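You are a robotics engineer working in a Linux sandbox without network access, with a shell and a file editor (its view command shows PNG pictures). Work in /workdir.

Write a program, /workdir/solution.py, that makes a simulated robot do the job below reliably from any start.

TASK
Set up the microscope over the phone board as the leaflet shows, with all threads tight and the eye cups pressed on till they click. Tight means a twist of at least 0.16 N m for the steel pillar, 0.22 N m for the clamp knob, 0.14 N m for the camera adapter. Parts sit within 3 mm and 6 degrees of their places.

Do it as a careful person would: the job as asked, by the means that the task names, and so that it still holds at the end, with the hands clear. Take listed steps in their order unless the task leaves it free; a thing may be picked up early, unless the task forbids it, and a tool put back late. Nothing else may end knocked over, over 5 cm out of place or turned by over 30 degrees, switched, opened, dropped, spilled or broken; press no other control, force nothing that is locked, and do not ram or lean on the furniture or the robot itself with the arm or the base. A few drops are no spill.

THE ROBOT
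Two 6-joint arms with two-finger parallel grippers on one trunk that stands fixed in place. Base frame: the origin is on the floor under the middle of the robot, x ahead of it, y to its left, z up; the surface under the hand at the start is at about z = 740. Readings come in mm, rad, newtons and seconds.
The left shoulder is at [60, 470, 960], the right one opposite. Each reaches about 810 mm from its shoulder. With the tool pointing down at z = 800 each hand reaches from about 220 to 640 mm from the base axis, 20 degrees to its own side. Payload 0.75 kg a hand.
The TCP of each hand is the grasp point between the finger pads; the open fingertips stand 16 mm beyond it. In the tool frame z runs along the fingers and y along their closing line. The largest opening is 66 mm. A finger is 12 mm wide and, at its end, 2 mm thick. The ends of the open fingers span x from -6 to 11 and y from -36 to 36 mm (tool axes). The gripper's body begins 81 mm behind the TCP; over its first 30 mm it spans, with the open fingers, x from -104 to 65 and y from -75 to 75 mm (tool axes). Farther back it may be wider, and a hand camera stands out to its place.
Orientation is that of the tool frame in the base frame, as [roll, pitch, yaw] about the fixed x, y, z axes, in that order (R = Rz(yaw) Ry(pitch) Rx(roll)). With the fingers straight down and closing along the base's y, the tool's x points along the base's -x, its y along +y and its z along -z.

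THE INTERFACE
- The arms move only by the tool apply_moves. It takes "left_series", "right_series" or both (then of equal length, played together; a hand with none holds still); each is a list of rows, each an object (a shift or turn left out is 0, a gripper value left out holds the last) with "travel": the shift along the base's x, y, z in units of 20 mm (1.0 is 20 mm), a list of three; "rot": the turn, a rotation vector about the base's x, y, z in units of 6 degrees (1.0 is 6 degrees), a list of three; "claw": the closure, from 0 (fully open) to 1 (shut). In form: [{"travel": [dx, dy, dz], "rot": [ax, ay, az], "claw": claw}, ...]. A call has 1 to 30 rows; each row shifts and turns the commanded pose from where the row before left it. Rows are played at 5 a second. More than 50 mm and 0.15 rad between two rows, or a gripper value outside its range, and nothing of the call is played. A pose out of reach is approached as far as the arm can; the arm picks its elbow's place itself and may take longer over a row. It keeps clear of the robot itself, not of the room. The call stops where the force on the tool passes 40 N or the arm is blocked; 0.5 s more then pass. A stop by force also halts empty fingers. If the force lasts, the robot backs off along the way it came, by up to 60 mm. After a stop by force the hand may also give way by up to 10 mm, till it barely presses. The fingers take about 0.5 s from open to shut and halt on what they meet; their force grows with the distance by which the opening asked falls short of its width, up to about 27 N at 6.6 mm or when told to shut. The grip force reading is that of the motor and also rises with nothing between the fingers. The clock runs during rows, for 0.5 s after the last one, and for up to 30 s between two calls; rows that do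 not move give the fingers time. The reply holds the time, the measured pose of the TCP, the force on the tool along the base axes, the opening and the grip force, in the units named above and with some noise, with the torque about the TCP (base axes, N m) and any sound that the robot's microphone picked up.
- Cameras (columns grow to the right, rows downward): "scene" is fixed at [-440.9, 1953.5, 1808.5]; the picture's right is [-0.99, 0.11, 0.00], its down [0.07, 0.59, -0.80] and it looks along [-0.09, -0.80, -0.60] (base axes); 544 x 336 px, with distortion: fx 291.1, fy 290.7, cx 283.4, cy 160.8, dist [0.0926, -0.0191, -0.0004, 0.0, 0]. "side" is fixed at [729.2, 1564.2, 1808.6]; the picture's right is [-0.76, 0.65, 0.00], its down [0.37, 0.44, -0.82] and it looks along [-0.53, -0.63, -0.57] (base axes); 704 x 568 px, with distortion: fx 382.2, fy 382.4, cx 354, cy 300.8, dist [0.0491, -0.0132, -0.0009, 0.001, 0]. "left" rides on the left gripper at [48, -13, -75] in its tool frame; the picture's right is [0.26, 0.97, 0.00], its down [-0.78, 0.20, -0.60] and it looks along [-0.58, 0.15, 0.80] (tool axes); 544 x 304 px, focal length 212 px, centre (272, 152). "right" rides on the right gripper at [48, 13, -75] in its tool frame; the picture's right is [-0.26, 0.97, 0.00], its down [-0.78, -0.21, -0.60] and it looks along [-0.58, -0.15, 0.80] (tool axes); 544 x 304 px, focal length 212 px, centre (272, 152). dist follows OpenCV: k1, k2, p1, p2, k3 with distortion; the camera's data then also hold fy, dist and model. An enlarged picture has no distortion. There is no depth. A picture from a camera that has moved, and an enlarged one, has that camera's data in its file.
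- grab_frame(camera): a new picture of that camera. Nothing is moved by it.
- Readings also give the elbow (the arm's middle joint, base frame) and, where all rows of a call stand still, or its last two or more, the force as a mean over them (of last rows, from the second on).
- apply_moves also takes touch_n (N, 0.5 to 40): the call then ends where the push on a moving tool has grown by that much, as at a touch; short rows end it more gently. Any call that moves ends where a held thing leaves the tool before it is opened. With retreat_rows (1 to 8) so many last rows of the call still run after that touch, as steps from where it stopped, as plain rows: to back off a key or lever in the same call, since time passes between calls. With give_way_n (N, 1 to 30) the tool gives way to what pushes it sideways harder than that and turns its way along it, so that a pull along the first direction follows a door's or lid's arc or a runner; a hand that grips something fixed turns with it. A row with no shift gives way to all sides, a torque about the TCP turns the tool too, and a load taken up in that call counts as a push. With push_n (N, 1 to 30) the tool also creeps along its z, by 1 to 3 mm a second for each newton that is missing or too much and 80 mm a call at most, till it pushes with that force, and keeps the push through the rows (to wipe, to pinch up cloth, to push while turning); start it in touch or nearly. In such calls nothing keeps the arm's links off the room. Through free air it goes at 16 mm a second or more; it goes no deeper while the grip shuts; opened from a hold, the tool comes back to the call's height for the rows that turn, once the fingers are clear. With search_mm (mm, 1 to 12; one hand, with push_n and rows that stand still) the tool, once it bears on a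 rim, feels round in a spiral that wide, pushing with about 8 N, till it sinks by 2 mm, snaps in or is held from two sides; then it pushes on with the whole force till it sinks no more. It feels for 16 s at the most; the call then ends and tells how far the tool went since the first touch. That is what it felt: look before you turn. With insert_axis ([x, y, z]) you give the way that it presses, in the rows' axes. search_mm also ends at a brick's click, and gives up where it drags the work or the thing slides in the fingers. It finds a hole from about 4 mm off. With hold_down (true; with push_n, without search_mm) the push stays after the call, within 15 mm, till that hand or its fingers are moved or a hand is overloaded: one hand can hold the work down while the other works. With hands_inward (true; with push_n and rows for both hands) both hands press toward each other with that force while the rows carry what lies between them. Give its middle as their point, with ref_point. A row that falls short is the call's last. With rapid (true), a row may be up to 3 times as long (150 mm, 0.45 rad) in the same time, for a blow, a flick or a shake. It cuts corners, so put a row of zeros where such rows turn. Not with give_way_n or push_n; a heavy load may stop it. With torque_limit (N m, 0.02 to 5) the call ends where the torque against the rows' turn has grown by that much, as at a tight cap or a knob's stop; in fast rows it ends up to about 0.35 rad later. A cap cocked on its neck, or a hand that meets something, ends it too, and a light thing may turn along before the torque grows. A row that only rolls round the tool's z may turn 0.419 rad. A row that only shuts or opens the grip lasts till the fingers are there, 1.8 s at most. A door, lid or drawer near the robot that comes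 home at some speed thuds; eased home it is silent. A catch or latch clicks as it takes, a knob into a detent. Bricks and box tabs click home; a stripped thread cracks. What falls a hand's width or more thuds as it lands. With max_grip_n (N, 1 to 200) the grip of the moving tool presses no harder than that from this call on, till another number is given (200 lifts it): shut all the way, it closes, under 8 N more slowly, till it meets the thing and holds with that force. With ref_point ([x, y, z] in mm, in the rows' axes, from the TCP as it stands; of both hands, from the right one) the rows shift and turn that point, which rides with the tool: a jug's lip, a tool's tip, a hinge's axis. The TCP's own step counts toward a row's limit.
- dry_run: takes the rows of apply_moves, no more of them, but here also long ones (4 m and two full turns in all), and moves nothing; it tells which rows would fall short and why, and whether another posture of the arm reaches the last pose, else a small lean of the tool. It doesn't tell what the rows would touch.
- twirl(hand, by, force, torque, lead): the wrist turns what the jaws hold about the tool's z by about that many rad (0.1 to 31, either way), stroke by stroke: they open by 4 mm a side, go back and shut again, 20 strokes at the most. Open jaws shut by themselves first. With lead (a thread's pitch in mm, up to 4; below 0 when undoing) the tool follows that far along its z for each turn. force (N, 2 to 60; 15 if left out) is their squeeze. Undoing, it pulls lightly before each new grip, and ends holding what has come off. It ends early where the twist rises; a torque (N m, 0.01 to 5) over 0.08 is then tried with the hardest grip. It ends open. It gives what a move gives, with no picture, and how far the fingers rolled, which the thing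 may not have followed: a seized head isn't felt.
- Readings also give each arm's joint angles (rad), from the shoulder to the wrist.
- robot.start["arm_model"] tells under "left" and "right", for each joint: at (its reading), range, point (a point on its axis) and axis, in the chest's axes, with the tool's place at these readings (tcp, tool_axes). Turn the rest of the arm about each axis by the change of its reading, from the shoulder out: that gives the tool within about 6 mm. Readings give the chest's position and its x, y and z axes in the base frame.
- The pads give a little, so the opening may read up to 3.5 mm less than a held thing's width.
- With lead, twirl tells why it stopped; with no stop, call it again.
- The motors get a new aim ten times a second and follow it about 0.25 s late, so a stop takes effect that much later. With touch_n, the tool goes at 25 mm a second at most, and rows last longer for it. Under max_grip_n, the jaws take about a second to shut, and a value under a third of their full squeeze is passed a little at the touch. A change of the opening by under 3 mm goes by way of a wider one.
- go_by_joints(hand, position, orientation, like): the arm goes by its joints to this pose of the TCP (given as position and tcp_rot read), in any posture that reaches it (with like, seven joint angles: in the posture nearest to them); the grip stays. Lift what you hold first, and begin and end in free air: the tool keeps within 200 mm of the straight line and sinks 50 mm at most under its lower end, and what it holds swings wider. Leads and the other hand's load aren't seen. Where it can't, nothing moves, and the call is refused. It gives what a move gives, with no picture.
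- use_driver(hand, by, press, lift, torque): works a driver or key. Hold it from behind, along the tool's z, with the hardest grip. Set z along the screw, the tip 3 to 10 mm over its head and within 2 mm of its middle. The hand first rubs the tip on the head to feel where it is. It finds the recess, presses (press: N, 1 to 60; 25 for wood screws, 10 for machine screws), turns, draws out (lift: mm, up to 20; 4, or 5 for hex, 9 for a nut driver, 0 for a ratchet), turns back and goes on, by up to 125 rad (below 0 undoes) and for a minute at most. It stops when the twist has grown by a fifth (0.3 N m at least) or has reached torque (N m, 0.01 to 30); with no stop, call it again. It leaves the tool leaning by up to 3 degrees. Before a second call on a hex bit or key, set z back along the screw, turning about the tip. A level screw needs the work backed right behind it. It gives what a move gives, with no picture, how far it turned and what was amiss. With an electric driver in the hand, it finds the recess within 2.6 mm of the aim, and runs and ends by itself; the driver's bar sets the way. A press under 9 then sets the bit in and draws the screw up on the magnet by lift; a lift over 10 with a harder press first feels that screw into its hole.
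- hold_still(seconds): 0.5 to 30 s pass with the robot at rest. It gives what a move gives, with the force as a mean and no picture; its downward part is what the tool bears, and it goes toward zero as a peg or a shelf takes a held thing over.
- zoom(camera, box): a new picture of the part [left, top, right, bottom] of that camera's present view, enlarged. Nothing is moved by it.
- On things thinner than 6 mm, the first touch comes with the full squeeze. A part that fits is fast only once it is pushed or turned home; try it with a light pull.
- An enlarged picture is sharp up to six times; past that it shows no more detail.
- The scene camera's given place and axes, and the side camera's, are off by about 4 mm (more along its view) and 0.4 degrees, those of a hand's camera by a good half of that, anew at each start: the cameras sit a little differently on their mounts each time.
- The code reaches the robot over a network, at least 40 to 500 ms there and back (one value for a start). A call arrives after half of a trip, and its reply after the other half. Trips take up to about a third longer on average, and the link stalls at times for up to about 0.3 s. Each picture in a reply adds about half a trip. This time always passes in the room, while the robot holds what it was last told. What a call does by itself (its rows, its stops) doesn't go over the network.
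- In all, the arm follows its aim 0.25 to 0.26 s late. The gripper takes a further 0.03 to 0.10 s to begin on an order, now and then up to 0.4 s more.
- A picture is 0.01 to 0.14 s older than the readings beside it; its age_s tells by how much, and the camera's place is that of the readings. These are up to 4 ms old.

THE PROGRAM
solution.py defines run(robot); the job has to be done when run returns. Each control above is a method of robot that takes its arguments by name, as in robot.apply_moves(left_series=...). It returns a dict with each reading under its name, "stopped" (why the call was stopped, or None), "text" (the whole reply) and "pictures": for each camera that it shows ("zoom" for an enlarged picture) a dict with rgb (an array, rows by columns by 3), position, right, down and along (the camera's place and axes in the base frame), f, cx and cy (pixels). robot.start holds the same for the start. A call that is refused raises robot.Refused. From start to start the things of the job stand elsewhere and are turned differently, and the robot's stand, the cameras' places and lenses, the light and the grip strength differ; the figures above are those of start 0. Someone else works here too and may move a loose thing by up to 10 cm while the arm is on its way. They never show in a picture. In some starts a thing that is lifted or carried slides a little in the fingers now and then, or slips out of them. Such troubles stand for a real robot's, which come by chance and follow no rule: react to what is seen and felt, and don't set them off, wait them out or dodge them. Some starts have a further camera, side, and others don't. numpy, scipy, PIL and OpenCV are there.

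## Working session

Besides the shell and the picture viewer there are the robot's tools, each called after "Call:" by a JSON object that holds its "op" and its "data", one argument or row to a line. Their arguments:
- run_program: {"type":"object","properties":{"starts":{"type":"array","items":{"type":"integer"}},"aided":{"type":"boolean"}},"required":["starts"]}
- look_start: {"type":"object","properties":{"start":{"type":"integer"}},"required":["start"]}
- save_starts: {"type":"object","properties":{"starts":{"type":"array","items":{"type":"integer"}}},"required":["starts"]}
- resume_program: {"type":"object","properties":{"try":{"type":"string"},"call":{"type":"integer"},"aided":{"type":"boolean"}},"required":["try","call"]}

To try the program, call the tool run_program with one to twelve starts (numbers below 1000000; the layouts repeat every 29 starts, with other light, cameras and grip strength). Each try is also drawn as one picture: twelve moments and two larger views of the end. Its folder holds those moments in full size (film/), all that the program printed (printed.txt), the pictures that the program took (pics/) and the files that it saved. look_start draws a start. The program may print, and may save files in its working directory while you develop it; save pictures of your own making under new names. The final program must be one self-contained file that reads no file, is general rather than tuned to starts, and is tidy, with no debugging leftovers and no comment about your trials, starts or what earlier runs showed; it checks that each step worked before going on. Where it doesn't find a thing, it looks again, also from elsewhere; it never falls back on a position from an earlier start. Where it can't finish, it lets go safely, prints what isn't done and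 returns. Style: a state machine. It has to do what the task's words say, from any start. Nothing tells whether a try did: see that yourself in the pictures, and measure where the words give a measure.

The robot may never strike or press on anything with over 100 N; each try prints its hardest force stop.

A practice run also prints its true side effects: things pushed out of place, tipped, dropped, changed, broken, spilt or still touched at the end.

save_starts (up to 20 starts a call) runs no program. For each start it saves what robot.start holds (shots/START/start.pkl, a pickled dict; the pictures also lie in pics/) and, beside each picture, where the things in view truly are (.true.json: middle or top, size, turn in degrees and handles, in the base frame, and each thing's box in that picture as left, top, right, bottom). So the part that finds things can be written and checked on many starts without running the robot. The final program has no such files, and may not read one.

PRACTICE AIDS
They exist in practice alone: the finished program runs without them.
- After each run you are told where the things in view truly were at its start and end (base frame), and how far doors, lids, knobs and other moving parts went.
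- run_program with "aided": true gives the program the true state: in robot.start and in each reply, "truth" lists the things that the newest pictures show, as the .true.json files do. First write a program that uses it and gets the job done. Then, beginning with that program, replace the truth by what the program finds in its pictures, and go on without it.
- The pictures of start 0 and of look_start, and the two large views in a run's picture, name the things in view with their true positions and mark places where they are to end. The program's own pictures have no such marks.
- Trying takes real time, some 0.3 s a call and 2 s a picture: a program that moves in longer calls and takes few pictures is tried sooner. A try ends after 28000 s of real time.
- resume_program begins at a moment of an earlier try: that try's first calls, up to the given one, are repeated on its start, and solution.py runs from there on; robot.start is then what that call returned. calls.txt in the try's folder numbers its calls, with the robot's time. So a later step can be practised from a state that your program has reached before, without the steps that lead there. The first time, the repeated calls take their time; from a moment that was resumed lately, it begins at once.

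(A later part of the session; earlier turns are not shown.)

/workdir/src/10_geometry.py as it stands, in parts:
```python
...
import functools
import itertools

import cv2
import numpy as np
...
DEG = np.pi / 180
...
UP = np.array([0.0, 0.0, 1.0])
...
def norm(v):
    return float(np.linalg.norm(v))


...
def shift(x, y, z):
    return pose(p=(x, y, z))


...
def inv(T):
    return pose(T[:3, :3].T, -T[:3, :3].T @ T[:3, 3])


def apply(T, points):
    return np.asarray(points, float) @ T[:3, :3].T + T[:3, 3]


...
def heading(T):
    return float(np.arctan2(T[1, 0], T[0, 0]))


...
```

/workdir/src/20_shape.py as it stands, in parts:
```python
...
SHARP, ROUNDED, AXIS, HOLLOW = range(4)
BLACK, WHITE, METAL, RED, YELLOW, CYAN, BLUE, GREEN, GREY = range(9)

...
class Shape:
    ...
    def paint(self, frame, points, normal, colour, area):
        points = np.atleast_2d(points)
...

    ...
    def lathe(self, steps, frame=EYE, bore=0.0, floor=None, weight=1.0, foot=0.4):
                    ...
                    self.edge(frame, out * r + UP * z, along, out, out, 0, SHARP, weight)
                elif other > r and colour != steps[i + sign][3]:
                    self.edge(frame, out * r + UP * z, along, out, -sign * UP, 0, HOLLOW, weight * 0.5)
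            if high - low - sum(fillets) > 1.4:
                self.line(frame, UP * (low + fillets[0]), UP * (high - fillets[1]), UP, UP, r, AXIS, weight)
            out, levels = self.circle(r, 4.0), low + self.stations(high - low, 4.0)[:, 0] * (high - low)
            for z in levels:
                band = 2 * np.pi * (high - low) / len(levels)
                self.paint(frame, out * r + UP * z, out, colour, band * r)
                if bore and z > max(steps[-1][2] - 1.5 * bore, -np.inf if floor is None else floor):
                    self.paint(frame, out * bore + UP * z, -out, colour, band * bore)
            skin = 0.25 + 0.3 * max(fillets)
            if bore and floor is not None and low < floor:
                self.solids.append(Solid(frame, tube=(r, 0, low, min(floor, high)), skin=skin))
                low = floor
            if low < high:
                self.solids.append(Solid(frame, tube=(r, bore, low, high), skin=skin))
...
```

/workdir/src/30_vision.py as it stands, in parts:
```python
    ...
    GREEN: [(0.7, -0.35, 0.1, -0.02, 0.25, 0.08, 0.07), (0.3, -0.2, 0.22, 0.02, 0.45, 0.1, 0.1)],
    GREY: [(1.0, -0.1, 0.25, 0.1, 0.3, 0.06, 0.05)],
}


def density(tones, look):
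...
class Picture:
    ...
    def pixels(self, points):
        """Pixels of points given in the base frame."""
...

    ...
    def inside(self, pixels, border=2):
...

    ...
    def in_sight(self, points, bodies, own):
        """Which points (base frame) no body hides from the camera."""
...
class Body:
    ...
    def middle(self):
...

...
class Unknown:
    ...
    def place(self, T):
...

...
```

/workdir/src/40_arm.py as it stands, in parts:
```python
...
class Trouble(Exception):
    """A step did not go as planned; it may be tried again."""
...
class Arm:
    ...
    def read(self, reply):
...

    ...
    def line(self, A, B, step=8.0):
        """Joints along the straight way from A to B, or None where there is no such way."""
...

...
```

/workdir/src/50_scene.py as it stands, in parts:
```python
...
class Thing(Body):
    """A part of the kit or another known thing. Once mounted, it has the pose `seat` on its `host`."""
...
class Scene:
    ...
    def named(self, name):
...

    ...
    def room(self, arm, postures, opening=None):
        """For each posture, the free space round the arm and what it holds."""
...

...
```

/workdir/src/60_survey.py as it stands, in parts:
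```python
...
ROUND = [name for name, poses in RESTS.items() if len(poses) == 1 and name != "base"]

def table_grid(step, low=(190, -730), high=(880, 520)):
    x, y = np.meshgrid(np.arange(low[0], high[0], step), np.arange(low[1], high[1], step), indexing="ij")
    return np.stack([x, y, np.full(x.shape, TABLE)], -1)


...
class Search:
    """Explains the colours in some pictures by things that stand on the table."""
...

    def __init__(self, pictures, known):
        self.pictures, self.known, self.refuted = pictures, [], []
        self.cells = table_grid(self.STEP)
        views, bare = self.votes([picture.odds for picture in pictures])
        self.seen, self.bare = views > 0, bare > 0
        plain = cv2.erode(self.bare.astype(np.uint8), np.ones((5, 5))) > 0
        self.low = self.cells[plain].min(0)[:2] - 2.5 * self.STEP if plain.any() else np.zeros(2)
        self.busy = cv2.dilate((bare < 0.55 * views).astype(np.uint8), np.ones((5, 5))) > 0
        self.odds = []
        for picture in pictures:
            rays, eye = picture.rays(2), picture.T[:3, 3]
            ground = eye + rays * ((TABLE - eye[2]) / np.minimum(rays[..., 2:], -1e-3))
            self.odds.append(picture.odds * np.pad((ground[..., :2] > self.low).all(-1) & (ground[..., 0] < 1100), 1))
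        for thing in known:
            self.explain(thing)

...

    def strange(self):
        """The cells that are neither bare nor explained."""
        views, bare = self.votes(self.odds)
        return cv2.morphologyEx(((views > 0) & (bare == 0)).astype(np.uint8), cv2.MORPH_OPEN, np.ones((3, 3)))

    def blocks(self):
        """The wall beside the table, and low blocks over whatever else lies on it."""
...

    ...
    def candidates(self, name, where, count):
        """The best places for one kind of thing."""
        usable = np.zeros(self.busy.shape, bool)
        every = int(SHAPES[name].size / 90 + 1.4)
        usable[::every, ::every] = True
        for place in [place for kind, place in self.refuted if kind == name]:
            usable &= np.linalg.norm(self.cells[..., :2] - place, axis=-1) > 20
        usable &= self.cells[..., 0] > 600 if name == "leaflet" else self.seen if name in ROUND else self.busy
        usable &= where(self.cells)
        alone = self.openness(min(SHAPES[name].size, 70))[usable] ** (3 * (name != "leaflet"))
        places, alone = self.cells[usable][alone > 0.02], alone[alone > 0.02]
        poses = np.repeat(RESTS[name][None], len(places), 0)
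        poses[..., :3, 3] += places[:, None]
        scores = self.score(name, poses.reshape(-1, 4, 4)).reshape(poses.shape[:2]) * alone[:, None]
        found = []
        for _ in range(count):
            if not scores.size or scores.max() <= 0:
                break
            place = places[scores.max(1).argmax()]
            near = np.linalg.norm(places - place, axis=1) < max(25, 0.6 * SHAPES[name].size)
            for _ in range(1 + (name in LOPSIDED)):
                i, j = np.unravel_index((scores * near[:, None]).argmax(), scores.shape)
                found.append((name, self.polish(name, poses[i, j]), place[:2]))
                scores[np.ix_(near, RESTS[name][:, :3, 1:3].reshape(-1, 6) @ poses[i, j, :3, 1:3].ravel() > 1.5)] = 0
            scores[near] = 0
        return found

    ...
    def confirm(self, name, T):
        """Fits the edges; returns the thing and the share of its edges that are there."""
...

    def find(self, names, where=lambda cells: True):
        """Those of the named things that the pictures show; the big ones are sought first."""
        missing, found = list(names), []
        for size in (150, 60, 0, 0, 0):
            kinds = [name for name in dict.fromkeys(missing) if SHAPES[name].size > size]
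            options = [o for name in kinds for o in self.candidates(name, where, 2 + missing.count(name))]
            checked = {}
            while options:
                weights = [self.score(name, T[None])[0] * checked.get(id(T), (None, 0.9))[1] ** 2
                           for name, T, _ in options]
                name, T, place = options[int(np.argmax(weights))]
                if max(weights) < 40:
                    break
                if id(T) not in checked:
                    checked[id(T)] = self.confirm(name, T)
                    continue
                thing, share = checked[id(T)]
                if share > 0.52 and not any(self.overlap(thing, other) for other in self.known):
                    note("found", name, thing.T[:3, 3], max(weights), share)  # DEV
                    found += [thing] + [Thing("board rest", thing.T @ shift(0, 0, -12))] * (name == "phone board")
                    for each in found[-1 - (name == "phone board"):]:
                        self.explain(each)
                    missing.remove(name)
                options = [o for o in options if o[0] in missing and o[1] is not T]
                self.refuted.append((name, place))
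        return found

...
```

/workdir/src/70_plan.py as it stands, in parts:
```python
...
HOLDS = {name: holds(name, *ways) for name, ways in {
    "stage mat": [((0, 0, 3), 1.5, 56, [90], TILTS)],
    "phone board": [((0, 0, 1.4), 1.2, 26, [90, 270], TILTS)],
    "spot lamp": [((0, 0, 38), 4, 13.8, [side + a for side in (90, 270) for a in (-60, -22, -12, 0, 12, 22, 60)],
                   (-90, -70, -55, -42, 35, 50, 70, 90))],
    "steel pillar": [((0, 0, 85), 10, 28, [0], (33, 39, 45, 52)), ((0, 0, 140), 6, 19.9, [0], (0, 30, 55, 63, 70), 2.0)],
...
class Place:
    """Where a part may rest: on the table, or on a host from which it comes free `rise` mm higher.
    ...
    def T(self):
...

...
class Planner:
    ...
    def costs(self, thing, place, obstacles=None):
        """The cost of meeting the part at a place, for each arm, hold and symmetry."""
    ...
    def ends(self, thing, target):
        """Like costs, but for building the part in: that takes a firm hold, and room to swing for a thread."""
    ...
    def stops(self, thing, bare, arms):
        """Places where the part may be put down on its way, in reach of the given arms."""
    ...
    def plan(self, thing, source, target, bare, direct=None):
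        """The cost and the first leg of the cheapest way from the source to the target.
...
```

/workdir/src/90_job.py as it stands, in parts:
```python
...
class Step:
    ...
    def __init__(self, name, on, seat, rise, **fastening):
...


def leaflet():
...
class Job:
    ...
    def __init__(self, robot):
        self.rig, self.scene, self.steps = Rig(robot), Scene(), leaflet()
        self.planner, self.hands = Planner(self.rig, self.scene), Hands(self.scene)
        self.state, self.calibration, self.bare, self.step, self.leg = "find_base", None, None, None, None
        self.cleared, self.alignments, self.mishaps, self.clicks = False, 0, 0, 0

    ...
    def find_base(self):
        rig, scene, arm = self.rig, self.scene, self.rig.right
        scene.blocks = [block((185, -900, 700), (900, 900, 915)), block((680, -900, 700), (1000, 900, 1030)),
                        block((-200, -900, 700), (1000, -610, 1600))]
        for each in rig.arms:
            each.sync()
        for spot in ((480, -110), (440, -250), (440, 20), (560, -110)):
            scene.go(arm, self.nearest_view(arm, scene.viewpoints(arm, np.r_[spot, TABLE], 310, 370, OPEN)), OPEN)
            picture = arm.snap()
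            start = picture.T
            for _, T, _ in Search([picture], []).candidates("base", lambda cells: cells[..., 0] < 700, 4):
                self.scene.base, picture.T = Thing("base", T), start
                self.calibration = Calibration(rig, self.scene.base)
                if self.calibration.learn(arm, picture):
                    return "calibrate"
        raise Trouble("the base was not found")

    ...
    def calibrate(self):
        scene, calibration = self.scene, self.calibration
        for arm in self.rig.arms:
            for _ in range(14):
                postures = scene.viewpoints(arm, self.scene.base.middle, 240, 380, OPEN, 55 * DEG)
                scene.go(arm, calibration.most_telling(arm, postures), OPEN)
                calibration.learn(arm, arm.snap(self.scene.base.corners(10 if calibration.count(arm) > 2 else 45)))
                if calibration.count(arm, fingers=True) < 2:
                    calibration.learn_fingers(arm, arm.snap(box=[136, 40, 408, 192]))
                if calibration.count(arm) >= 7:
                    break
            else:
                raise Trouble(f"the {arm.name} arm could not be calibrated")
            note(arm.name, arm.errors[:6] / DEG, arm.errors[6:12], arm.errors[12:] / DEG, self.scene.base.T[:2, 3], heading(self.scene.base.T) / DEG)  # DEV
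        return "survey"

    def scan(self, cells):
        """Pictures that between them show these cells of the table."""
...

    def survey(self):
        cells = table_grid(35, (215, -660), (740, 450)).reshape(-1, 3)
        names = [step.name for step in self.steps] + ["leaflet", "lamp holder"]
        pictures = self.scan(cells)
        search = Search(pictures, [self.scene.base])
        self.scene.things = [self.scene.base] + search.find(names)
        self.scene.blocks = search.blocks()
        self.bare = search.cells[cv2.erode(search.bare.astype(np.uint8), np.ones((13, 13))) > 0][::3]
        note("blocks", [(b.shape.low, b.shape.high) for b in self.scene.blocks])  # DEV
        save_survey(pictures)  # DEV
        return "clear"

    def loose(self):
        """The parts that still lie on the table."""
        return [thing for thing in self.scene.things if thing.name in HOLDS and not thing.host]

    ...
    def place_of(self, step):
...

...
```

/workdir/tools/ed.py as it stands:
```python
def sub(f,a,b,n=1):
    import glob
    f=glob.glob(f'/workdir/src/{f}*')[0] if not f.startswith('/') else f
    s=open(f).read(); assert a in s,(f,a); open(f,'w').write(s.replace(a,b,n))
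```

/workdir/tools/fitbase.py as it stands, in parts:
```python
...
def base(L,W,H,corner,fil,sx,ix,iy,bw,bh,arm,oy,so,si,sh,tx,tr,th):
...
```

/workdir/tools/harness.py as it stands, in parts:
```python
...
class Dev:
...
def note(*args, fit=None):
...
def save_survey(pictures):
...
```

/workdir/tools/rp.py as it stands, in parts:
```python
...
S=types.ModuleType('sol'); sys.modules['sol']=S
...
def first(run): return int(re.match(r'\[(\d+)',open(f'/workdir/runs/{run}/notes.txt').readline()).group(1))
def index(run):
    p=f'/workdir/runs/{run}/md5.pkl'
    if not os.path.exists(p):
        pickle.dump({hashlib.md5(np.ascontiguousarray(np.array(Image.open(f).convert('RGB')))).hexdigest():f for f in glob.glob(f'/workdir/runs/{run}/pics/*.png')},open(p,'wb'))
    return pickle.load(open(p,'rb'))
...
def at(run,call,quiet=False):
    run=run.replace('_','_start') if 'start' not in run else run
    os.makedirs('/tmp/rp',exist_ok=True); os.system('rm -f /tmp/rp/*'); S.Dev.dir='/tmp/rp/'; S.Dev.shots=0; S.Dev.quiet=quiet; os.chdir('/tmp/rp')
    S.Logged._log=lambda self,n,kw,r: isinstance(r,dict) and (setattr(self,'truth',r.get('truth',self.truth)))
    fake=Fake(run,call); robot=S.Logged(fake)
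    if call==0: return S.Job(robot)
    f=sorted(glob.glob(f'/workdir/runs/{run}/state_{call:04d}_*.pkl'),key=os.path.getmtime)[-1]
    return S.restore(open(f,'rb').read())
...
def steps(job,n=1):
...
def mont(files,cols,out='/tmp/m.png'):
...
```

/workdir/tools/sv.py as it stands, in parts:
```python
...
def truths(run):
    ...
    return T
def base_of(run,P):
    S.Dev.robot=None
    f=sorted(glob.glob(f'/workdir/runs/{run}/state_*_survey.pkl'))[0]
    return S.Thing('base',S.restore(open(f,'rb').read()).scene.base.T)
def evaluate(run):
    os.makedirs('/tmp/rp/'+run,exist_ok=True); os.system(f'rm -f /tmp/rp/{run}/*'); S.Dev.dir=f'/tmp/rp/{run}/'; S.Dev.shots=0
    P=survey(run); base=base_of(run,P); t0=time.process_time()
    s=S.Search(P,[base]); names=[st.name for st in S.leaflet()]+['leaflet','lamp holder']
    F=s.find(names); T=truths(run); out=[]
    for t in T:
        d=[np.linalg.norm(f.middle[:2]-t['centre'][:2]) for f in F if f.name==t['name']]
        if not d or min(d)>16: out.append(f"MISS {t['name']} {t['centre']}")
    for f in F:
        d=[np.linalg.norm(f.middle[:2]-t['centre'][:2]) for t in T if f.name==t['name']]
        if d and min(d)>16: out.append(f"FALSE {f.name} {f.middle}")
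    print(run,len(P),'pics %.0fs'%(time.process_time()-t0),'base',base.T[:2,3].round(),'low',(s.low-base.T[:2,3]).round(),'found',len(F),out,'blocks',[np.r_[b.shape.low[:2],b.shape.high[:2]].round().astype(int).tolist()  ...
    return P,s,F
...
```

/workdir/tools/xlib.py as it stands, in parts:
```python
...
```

View /tmp/m.png

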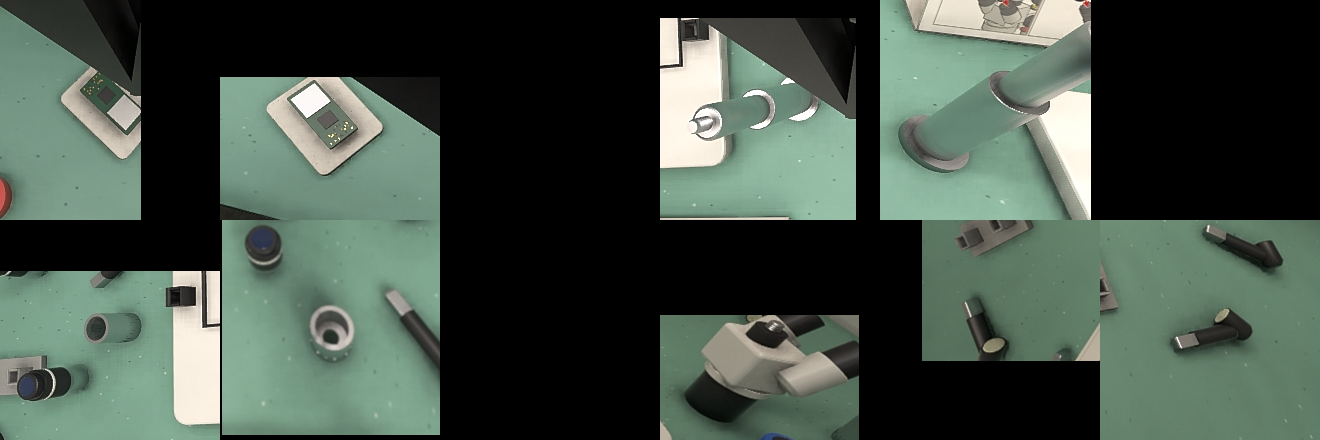

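```bash
cd /workdir && cat > /tmp/e6.py <<'EOF'
from ed import sub
sub('20','BLACK, WHITE, METAL, RED, YELLOW, CYAN, BLUE, GREEN, GREY = range(9)','BLACK, WHITE, METAL, RED, YELLOW, CYAN, BLUE, GREEN, GREY, MIRROR = range(10)')
sub('20','self.paint(frame, out * r + UP * z, out, colour, band * r)','self.paint(frame, out * r + UP * z, out, MIRROR if colour == METAL else colour, band * r)')
sub('30','''    GREY: [(1.0, -0.1, 0.25, 0.1, 0.3, 0.06, 0.05)],
''','''    GREY: [(1.0, -0.1, 0.25, 0.1, 0.3, 0.06, 0.05)],
    MIRROR: [(0.35, -0.05, 0, 0, 0.15, 0.04, 0.035), (0.4, -0.35, 0.04, 0.02, 0.22, 0.06, 0.05),
             (0.25, 0.05, 0.2, 0.08, 0.45, 0.08, 0.06)],
''')
sub('60','low=(190, -730), high=(880, 520)','low=(150, -760), high=(880, 520)')
sub('60','''        plain = cv2.erode(self.bare.astype(np.uint8), np.ones((5, 5))) > 0
        self.low = self.cells[plain].min(0)[:2] - 2.5 * self.STEP if plain.any() else np.zeros(2)
''','''        self.low = self.table_edges() if low is None else low
''')
sub('60','def __init__(self, pictures, known):','def __init__(self, pictures, known, low=None):')
sub('60','''    def strange(self):''','''    def table_edges(self):
        """The x and the y from which on the cells are mostly bare."""
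        lines = self.cells[0, :, 0], self.cells[:, 0, 1]
        shares = [self.bare.sum(k) / (self.seen.sum(k) + 3) for k in (0, 1)]
        firsts = [np.argmax(np.convolve(share > 0.5, np.ones(5), "valid") > 4.5) for share in shares]
        return np.array([line[first] for line, first in zip(lines, firsts)])

    def strange(self):''')
sub('60','''        usable &= self.cells[..., 0] > 600 if name == "leaflet" else self.seen if name in ROUND else self.busy
        usable &= where(self.cells)
''','''        usable &= self.cells[..., 0] > 600 if name == "leaflet" else self.seen if name in ROUND else self.busy
        usable &= where(self.cells) & (self.cells[..., :2] > self.low + 5).all(-1)
''')
sub('60','''    def find(self, names, where=lambda cells: True):''','''    def find(self, names, where):''')
sub('60','for size in (150, 60, 0, 0, 0):','for size in (150, 60, 0, 0, 0, 0, 0):')
sub('60','''                    checked[id(T)] = self.confirm(name, T)
                    continue
                thing, share = checked[id(T)]
''','''                    checked[id(T)] = self.confirm(name, T)
                    if checked[id(T)][1] > 0.52:
                        continue
                thing, share = checked[id(T)]
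''')
sub('/workdir/tools/sv.py','F=s.find(names)','F=s.find(names,lambda c:c[...,0]<800)')
sub('/workdir/tools/sv.py',"os.system(f'rm -f /tmp/rp/{run}/*')","os.system(f'rm -f /tmp/rp/{run}/*'); S.Dev.t0=time.process_time()")
sub('/workdir/tools/sv.py',"""    S.Dev.robot=None
""","""    S.Dev.robot=None
    if run in OLD: return S.Thing('base',S.shift(*OLD[run],740))
""")
sub('/workdir/tools/sv.py',"def base_of","OLD={}\ndef base_of")
s=open('/workdir/src/90_job.py').read()
a=s.index('    def survey(self):'); b=s.index('    def loose(')
s=s[:a]+'''    def look_for(self, names, where):
        """Scans that part of the table for the named things; returns those found and the search."""
        cells = table_grid(35, (215, -660), (740, 450)).reshape(-1, 3)
        pictures = self.scan(cells[where(cells)])
        save_survey(pictures)  # DEV
        search = Search(pictures, self.scene.things, self.edges)
        return search.find(names, lambda cells: where(cells) & (cells[..., 0] < 800)), search

    def survey(self):
        scene = self.scene
        missing = Counter([step.name for step in self.steps] + ["leaflet", "lamp holder"])
        missing -= Counter(thing.name for thing in scene.things)
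        found, search = self.look_for(list(missing.elements()), lambda cells: cells[..., 0] > 0)
        scene.things, self.edges = scene.things + found, search.low
        missing -= Counter(thing.name for thing in found)
        if set(missing) & set(HOLDS) or ("leaflet" in missing and not self.mishaps):
            raise Trouble("not yet found: " + ", ".join(missing))
        scene.blocks = search.blocks() + scene.blocks[1:2] * ("leaflet" in missing)
        self.bare = search.cells[cv2.erode(search.bare.astype(np.uint8), np.ones((13, 13))) > 0][::3]
        self.bare, self.mishaps = self.bare[(self.bare[:, :2] > self.edges + 35).all(1)], 0
        note("blocks", [np.r_[b.shape.low[:2], b.shape.high[:2]].astype(int).tolist() for b in self.scene.blocks])  # DEV
        return "clear"

'''+s[b:]
open('/workdir/src/90_job.py','w').write(s)
sub('90','''        self.cleared, self.alignments,''','''        self.edges, self.cleared, self.alignments,''')
sub('90','= False, 0, 0, 0','= None, False, 0, 0, 0')
sub('90','''            note(arm.name, arm.errors[:6] / DEG, arm.errors[6:12], arm.errors[12:] / DEG, self.scene.base.T[:2, 3], heading(self.scene.base.T) / DEG)  # DEV
''','''            note(arm.name, arm.errors[:6] / DEG, arm.errors[6:12], arm.errors[12:] / DEG, self.scene.base.T[:2, 3], heading(self.scene.base.T) / DEG)  # DEV
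        scene.things = [scene.base]
''')
sub('90','Search([picture], [])','Search([picture], [], np.array([185.0, -700.0]))')
sub('10','import itertools\n','import itertools\nfrom collections import Counter\n')
EOF
tools/py /tmp/e6.py; grep -h -E "^\[[0-9]+ .*\] left " runs/01[59]_start*/notes.txt | cut -c1-220; (tools/py tools/sv.py 028_start14 028_start9 & tools/py tools/sv.py 028_start13 028_start16; wait) 2>&1 | cut -c1-500
```

```text
[45 108s cpu6] left [ 1.34 -0.17  0.59 -2.37  0.77 -4.77] [ 1.65  2.85  2.61 -1.39  1.74  2.03] [-0.07  0.22 -0.02] [520.85 -58.98] 0.81
[43 106s cpu6] left [-0.2   0.02 -0.4   0.26 -0.41  0.83] [-0.77  1.56 -1.14  3.92 -1.91  0.07] [-0.09 -0.11 -0.09] [521.81 -65.02] 0.04
[45 108s cpu7] left [-0.16 -0.06 -0.2  -1.64  0.65  2.42] [-1.22  2.42  0.59 -1.85 -2.61  1.08] [-0.1  -0.12 -0.17] [ 460.05 -116.38] -0.05
[45 113s cpu6] left [ 1.39 -0.38  0.84 -2.34  0.78 -4.74] [ 1.92  3.27  2.93 -0.36  2.92  2.91] [ 0.04  0.14 -0.02] [519.93 -58.4 ] 0.82
[43 106s cpu6] left [-0.15  0.   -0.39  0.31 -0.38  0.56] [-0.61  1.42 -0.54  2.15 -0.22  0.8 ] [ 0.11  0.02 -0.05] [520.64 -63.32] 0.20
028_start13 18 pics 37s base [521. -63.] low [-371. -697.] found 19 [] blocks [[150, -298, 252, 518], [588, 458, 750, 518]]
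028_start14 20 pics 42s base [ 466. -160.] low [-316. -600.] found 19 [] blocks [[150, -208, 192, 398], [522, 362, 684, 518], [648, -130, 816, -22], [660, -760, 876, -724]]
028_start16 18 pics 44s base [476. -64.] low [-326. -696.] found 19 [] blocks [[150, -760, 750, -550], [150, -526, 210, 506], [522, 458, 678, 518]]
028_start9 18 pics 42s base [ 466. -116.] low [-316. -644.] found 19 [] blocks [[150, 146, 210, 482], [534, 404, 684, 506], [690, 32, 822, 104]]
```

```bash
cd /workdir && cat > /tmp/e6.py <<'EOF'
from ed import sub
sub('60','lines = self.cells[0, :, 0], self.cells[:, 0, 1]','lines = self.cells[:, 0, 0], self.cells[0, :, 1]')
sub('60','for k in (0, 1)]\n        firsts','for k in (1, 0)]\n        firsts')
sub('/workdir/tools/sv.py',"OLD={}","OLD={'015_start0':(520.85,-58.98),'015_start13':(521.8,-65),'015_start18':(460,-116.4),'019_start0':(519.9,-58.4),'019_start13':(520.6,-63.3)}")
EOF
tools/py /tmp/e6.py;  (tools/py tools/sv.py 028_start14 028_start9 019_start0 & tools/py tools/sv.py 028_start13 028_start16 015_start18; wait) 2>&1 | cut -c1-500
```

```text
028_start13 18 pics 30s base [521. -63.] low [-269. -565.] found 19 [] blocks [[588, 458, 750, 518]]
028_start14 20 pics 40s base [ 466. -160.] low [-268. -558.] found 19 [] blocks [[522, 362, 684, 518], [648, -130, 816, -22]]
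028_start16 18 pics 40s base [476. -64.] low [-266. -564.] found 19 [] blocks [[522, 458, 678, 518]]
028_start9 18 pics 40s base [ 466. -116.] low [-268. -560.] found 19 [] blocks [[534, 404, 684, 506], [690, 32, 822, 104]]
015_start18 20 pics 37s base [ 460. -116.] low [-268. -566.] found 18 ['MISS brass washer [246.0, 216.0, 742.0]'] blocks [[516, 404, 666, 518], [666, -364, 876, -310]]
019_start0 20 pics 75s base [520. -58.] low [-268. -564.] found 18 ['MISS spot lamp [694.0, -357.0, 753.0]'] blocks [[576, 464, 720, 518]]
```

```bash
cd /workdir && cat > /tmp/t.py <<'EOF'
from sv import *
ims=[]
for run,x in (('015_start18',(246,216,742)),('019_start0',(694,-357,753))):
    P=survey(run); n=0
    for p in P:
        x=np.array(x,float); px=p.pixels(x)
        if not p.inside(px,5) or S.apply(S.inv(p.T),x)[2]<0 or not p.in_sight(x[None],[],None)[0]: continue
        im=cv2.copyMakeBorder(p.rgb[...,::-1],110,110,110,110,0); u,v=px.astype(int)
        ims.append(im[v:v+220,u:u+220][::-1,::-1].copy()); n+=1
        if n==3: break
    ims+=[np.zeros((220,220,3),np.uint8)]*(3-n)
mont(ims,6)
EOF
tools/py /tmp/t.py; grep  -E 'washer' /tmp/rp/015_start18/notes.txt | cut -c1-100 | head -8;  grep -E 'spot' /tmp/rp/019_start0/notes.txt | cut -c1-100 | head -12
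```

```text
[46 0s cpu35] f027 confirm brass washer [240.12 219.03 739.99] 0.50
[46 0s cpu36] f028 confirm brass washer [436.87 508.18 740.07] 0.16
[42 0s cpu31] f018 confirm spot lamp [ 666.23 -334.8   752.11] 0.49
[42 0s cpu31] f019 confirm spot lamp [ 740.78 -374.51  744.72] 0.31
[42 0s cpu32] f021 confirm spot lamp [ 663.73 -285.56  750.63] 0.19
[42 0s cpu32] f022 confirm spot lamp [ 679.85 -287.56  747.22] 0.37
[42 0s cpu43] f024 confirm spot lamp [ 306.57 -224.18  744.35] 0.80
[42 0s cpu43] found spot lamp [ 306.57 -224.18  744.35] 1724.29 0.80
[42 0s cpu43] f025 confirm spot lamp [700.46 456.81 748.83] 0.22
[42 0s cpu43] f026 confirm spot lamp [700.12 456.05 746.67] 0.24
[42 0s cpu44] f028 confirm spot lamp [ 659.41 -384.14  741.47] 0.35
[42 0s cpu44] f029 confirm spot lamp [ 754.43 -379.03  747.5 ] 0.19
[42 0s cpu44] f030 confirm spot lamp [ 760.99 -378.52  746.29] 0.13
[42 0s cpu44] f031 confirm spot lamp [ 760.79 -362.3   742.25] 0.25
```

View /tmp/m.png

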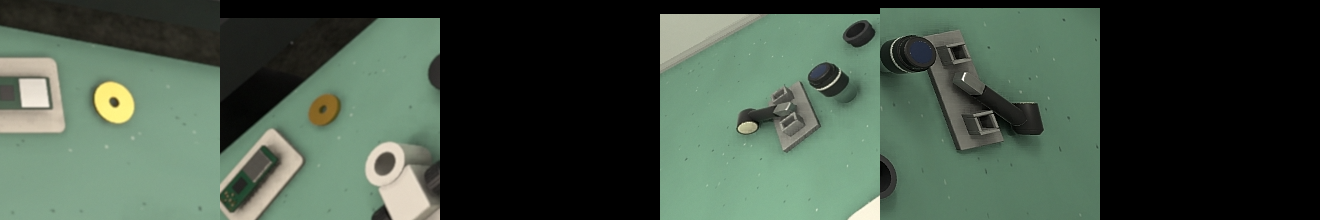

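```bash
cd /workdir && cat > /tmp/t.py <<'EOF'
from sv import *
for k in range(20):
    T=truths(f'x_start{k}')
    print(k,[(t['centre'],t['tilt'],t['foot_top_z']) for t in T if t['name']=='spot lamp'], [(t['name'],t['tilt']) for t in T if t['name']!='spot lamp' and t['tilt']>1], len(T))
EOF
tools/py /tmp/t.py | sed 's/\.0//g'
```

```text
0 [([694, -357, 753], 96, [737, 768]), ([281, -260, 748], 87, [735, 761])] [] 16
1 [([576, -490, 748], 87, [735, 761]), ([625, -269, 748], 87, [735, 761])] [] 16
2 [([268, -239, 748], 87, [735, 761]), ([601, -482, 748], 87, [735, 761])] [] 16
3 [([302, -79, 748], 87, [735, 761]), ([311, -356, 748], 87, [735, 761])] [] 16
4 [([699, -376, 748], 87, [735, 761]), ([626, -365, 748], 87, [735, 761])] [] 16
5 [([297, -373, 748], 87, [735, 761]), ([318, -271, 748], 87, [735, 761])] [] 16
6 [([494, -413, 748], 87, [735, 761]), ([690, -528, 748], 87, [735, 761])] [] 16
7 [([405, -213, 748], 87, [735, 761]), ([376, -418, 748], 87, [735, 761])] [] 16
8 [([408, -324, 748], 87, [735, 761]), ([416, -449, 748], 87, [735, 761])] [] 16
9 [([709, -436, 748], 87, [735, 761]), ([618, -514, 748], 87, [735, 761])] [] 16
10 [([507, -525, 748], 87, [735, 761]), ([321, -130, 748], 87, [735, 761])] [] 16
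11 [([313, -216, 748], 87, [735, 761]), ([477, -305, 748], 87, [735, 761])] [] 16
12 [([290, -456, 748], 87, [735, 761]), ([450, -355, 748], 87, [735, 761])] [] 16
13 [([351, -398, 748], 87, [735, 761]), ([504, -497, 748], 87, [735, 761])] [] 16
14 [([256, -514, 748], 87, [735, 761]), ([404, -326, 748], 87, [735, 761])] [] 16
15 [([460, -525, 748], 87, [735, 761]), ([603, -339, 748], 87, [735, 761])] [] 16
16 [([372, -311, 748], 87, [735, 761]), ([540, -441, 751], 81, [735, 768])] [] 16
17 [([480, -204, 748], 87, [735, 761]), ([374, -358, 748], 87, [735, 761])] [] 16
18 [([384, -530, 748], 87, [735, 761]), ([655, -450, 748], 87, [735, 761])] [] 16
19 [([653, -411, 748], 87, [735, 761]), ([455, -473, 748], 87, [735, 761])] [] 16
```

```bash
cd /workdir && cat > /tmp/e7.py <<'EOF'
from ed import sub
sub('60','''    def find(self, names, where):
        """Those of the named things that the pictures show; the big ones are sought first."""''','''    def find(self, names, where, least):
        """Those of the named things of whose edges the pictures show the `least` share; big ones first."""''')
sub('60','if checked[id(T)][1] > 0.52:','if checked[id(T)][1] > least:')
sub('60','if share > 0.52 and','if share > least and')
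sub('90','''        return search.find(names, lambda cells: where(cells) & (cells[..., 0] < 800)), search''','''        least = max(0.52 - 0.03 * self.mishaps, 0.43)
        return search.find(names, lambda cells: where(cells) & (cells[..., 0] < 800), least), search''')
sub('/workdir/tools/sv.py','c[...,0]<800)','c[...,0]<800,0.52)')
EOF
tools/py /tmp/e7.py; cat > /tmp/t.py <<'EOF'
from rp import *
job=at('028_16',288)
sc=job.scene; th=sc.named('focus arm')[0]
print(th.T[:3,3],S.heading(th.T)/S.DEG,[(t.name,t.middle.round()) for t in sc.things if S.norm(t.middle-th.middle)<200],[np.r_[b.shape.low,b.shape.high] for b in sc.blocks])
for s,n in zip(job.steps,S.leaflet()): s.rise,s.fastening=n.rise,n.fastening
P=job.planner; src=P.costs(th,S.Place(th.T)).min(2); tg=P.ends(th,job.place_of(job.steps[6])).min(2)
for h,H in enumerate(S.HOLDS['focus arm']):
    if np.isfinite([src[:,h],tg[:,h]]).any(): print(h,H.tilt,H.point,round(S.heading(H.T)/S.DEG),src[:,h],tg[:,h])
print(len(job.bare)); pl=P.stops(th,job.bare,P.arms); print(len(pl),np.unique(np.array([p.T[:2,3]+p.T[:2,:3]@th.shape.middle for p in pl]).round(),axis=0))
EOF
tools/py /tmp/t.py | cut -c1-600 | awk 'NR<3 || NR%3==0'
```

```text
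[473.28 286.57 739.85] 40.25143399043678 [('focus arm', array([433., 253., 760.])), ('phone board', array([282., 257., 754.])), ('board rest', array([282., 257., 746.])), ('clamp knob', array([368.,  75., 751.]))] [array([-200., -831.,    0., 1200., -628., 1600.]), array([526., 458., 740., 676., 518., 785.])]
0 -40 [ 0.  0. 24.] 165 [inf 1.8] [inf inf]
1 -25 [ 0.  0. 24.] 165 [ inf 0.42] [inf inf]
4 12 [ 0.  0. 24.] 165 [ inf 0.34] [inf inf]
7 -40 [ 0.  0. 24.] 180 [ inf 0.63] [inf inf]
10 0 [ 0.  0. 24.] 180 [ inf 0.27] [inf inf]
13 32 [ 0.  0. 24.] 180 [ inf 0.33] [1.06  inf]
16 -25 [ 0.  0. 24.] -165 [ inf 0.32] [inf inf]
19 12 [ 0.  0. 24.] -165 [inf 0.3] [inf inf]
22 -12 [ 0.  0. 24.] -15 [ inf 0.35] [inf inf]
25 22 [ 0.  0. 24.] -15 [ inf 0.41] [inf inf]
28 -25 [ 0.  0. 24.] 0 [ inf 0.34] [inf inf]
31 12 [ 0.  0. 24.] 0 [inf 0.3] [inf inf]
34 42 [ 0.  0. 24.] 0 [inf 0.7] [inf inf]
37 12 [ 0.  0. 24.] 15 [ inf 0.29] [inf inf]
40 42 [ 0.  0. 24.] 15 [ inf 0.38] [inf inf]
43 42 [-37.   27.5  22. ] 90 [ inf 0.74] [inf inf]
3297
 [340. 152.]rm: cannot remove '/tmp/rp/015_start18': Is a directory
rm: cannot remove '/tmp/rp/019_start0': Is a directory
rm: cannot remove '/tmp/rp/028_start13': Is a directory
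rm: cannot remove '/tmp/rp/028_start14': Is a directory
rm: cannot remove '/tmp/rp/028_start16': Is a directory
rm: cannot remove '/tmp/rp/028_start9': Is a directory
```

```bash
cd /workdir && sed -i "s#rm -f /tmp/rp/\*'#rm -rf /tmp/rp/*'#" tools/rp.py && cat > /tmp/t.py <<'EOF'
from rp import *
job=at('028_16',288)
sc=job.scene; th=sc.named('focus arm')[0]
print([(t.name,t.middle[:2].round().astype(int).tolist()) for t in sc.things if not t.host])
for s,n in zip(job.steps,S.leaflet()): s.rise,s.fastening=n.rise,n.fastening
P=job.planner; tg=P.ends(th,job.place_of(job.steps[6])).min(2); H=S.HOLDS['focus arm']
print([(k,H[h].tilt,round(S.heading(H[h].T)/S.DEG),round(tg[k,h],1)) for k,h in zip(*np.nonzero(np.isfinite(tg)))])
pl=P.stops(th,job.bare,P.arms)
for p in pl[::3]:
    c=P.costs(th,p).min(2); print(S.apply(p.T,th.shape.middle)[:2].round(),round(S.heading(p.T)/S.DEG),c.min(1),(c+tg).min())
EOF
tools/py /tmp/t.py | cut -c1-900 | sed 's/np\.[a-z]*64//g'
```

```text
[('base', [475, -64]), ('leaflet', [744, -52]), ('microscope head', [544, -225]), ('focus arm', [433, 253]), ('stage mat', [276, 46]), ('lamp holder', [518, -411]), ('blue camera', [429, -522]), ('eye cup', [418, -216]), ('eye cup', [628, -327]), ('brass washer', [281, -29]), ('eyepiece', [275, -126]), ('spot lamp', [380, -311]), ('spot lamp', [549, -441]), ('phone board', [282, 257]), ('board rest', [282, 257]), ('eyepiece', [622, -242]), ('clamp knob', [368, 75]), ('camera adapter', [316, -214])]
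[((0), 32, 180, (1.1)), ((0), 42, 180, (0.4)), ((0), 32, -165, (0.5))]
[340. 152.] 0 [0.89 0.28] inf
[340. 152.] 180 [0.75 0.37] inf
[340. 152.] -30 [2.1  0.33] inf
[478.  86.] 180 [0.87 0.33] inf
[286. 122.] -30 [1.4  0.37] inf
[436. 104.] -90 [1.12 0.57] inf
```

```bash
cd /workdir && cat > /tmp/e8.py <<'EOF'
from ed import sub
sub('70','''    def stops(self, thing, bare, arms):
        """Places where the part may be put down on its way, in reach of the given arms."""''','''    def stops(self, thing, bare, arms, wide=False):
        """Places where the part may be put down on its way, in reach of the given arms; a `wide` choice
        has more of them, and tighter ones."""
        count, least = (24, 10) if wide else (12 if thing.name in ROUND else 7, 16)''')
sub('70','merit[room.max(0) < 16] = -np.inf','merit[room.max(0) < least] = -np.inf')
sub('70','for _ in range(12 if thing.name in ROUND else 7):','for _ in range(count):')
sub('70','rests[room[:, k] >= 16]]','rests[room[:, k] >= least]]')
sub('70','''        `direct` says whether the part must, or must not, get there in one carry."""''','''        `direct` says whether the part must, or must not, get there in one carry."""''')
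sub('70','def plan(self, thing, source, target, bare, direct=None):','def plan(self, thing, source, target, bare, direct=None, wide=False):')
sub('70','''            places += self.stops(thing, bare, [self.arms[ends.min(1).argmin()] for ends in (picks, puts)])
''','''            arms = [self.arms[ends.min(1).argmin()] for ends in (picks, puts)]
            places += self.stops(thing, bare, arms, wide) + (self.stops(thing, bare, arms[1:]) if wide else [])
''')
sub('70','''        stop, way = np.unravel_index''','''        if totals.min() > 30 and len(places) > 1 and not wide:
            return self.plan(thing, source, target, bare, direct, True)
        stop, way = np.unravel_index''')
sub('70','and len(places) > 1 and not wide:','and not (direct or wide):')
sub('70','places = [place for place in self.stops(leg.thing, bare, [leg.arm]) if not place.host]','places = [place for place in self.stops(leg.thing, bare, [leg.arm], leg.thing.name in ROUND) if not place.host]')
EOF
tools/py /tmp/e8.py; cat > /tmp/t.py <<'EOF'
from rp import *
import time
job=at('028_16',288)
sc=job.scene; th=sc.named('focus arm')[0]
for s,n in zip(job.steps,S.leaflet()): s.rise,s.fastening=n.rise,n.fastening
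t=time.time(); c,leg=job.planner.plan(th,S.Place(th.T),job.place_of(job.steps[6]),job.bare); print(leg.info,time.time()-t)
EOF
tools/py /tmp/t.py | cut -c1-900 | sed 's/np\.[a-z]*64//g'; cat tools/ps.sh; sed -n 1,40p tools/plansim.py 2>/dev/null | cut -c1-200
```

```text
('plan', 'focus arm', 'left', 'tilt', 12, 'hold', (19), 'total', (7.603545398350111), 'pick', (0.3036630699565484), 'put', (0.5643977143373174), 'stop', (23), array([228.47, -43.71, 740.  ])) 3.8022959232330322
cd /workdir; (python3 tools/plansim.py 'range(0,10)' > /tmp/p0.txt 2>&1 &  python3 tools/plansim.py 'range(10,20)' > /tmp/p1.txt 2>&1; wait); cat /tmp/p0.txt /tmp/p1.txt
"""plansim.py LAYOUTS: plans all legs on the true layouts, without the robot"""
import sys; sys.path.insert(0,'/workdir/tools')
from data import *
from truth import things
def world(n,side=0):
    job=Job(FakeRobot(n)); sc=job.scene; out=[]
    for t in things(n):
        if t['name'] not in SHAPES: continue
        name=t['name']; c=np.array(t['centre']); yaw=t['yaw']*DEG+(np.pi/2 if name in('stage mat','phone board','focus arm','microscope head') else 0)
        T=turn_z(yaw)@(LYING[(side+len(out))%2] if name=='spot lamp' else shift(0,0,12*(name=='phone board')))
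        T=shift(*(c-apply(T,SHAPES[name].middle))[:2],TABLE)@T; out.append(Thing(name,T))
        if name=='phone board': out.append(Thing('board rest',T@shift(0,0,-12)))
    pts=np.vstack([apply(t.T,t.shape.patches[::5,:3])*(1,1,0)+(0,0,745) for t in out])
    best=[(518,-65),(455,-108),(520,-60),(515,-63),(520,-70),(520,-63),(516,-98),(520,-66),(470,-135),(462,-107),(500,-80),(474,-58),(505,-72),(518,-65),(450,-165),(518,-65),(520,-65),(518,-65),(475,-
    sc.base=Thing('base',shift(*best,TABLE)); sc.things=[sc.base,Thing('leaflet',shift(max(best[0]+208,pts[abs(pts[:,1]-best[1]-65)<220,0].max()+20),best[1]+65,TABLE))]+out
    sc.blocks=[block((-200,best[1]-760,0),(1200,best[1]-557,1600))]
    cells=table_grid(18,(max(best[0]-270,185)+40,best[1]-520),(760,best[1]+480)).reshape(-1,3)
    job.bare=cells[sc.gaps(cells[:,None]+5*UP,0.0,sc.things)[1:].min(0)>36]
    for a in job.rig.arms: a.goal=a.home
    return job
def simulate(job,verbose=False):
    text=[]; last={}
    S.note=lambda *a,**k: last.update(a=a)
    while True:
        try:
            state=job.plan()
            if state=='clear': state=job.clear()
            if state=='plan': continue
        except Trouble as e:
            t=job.step.thing=job.leg.thing; P=job.planner; text.append('FAIL(%s %s src %.0f tgt %.0f)'%(t.name,t.middle[:2].astype(int),P.costs(t,Place(t.T)).min(),P.costs(t,job.place_of(job.step)).mi
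        except ValueError: job.scene.things.append(Thing([s for s in job.steps if not s.done][0].name,shift(400,-300,TABLE))); continue
        if state=='finish': return text
        leg=job.leg; a=last['a']; extra=''
        if leg.target.twist:
            leg.arm.held=Grip(leg.thing,leg.hold,inv(leg.hold.T))
            try: leg.goal=leg.target.T@leg.put; s=Screwing(job.hands,leg); extra='/%d'%((s.high-s.low)/DEG)
            except Trouble: extra='/NONE'
            leg.arm.held=None
        text.append(('*' if 'aside for' in str(a) else '')+'%s:%s%d%s%s'%(leg.thing.name.split()[-1][:4],leg.arm.name[0],leg.hold.tilt,extra,'' if max(a[10],a[12])<5.5 else '(%.0f,%.0f)'%(a[10],a[12])
        if leg.target.host: job.scene.mount(leg.thing,leg.target.host,leg.target.seat)
```

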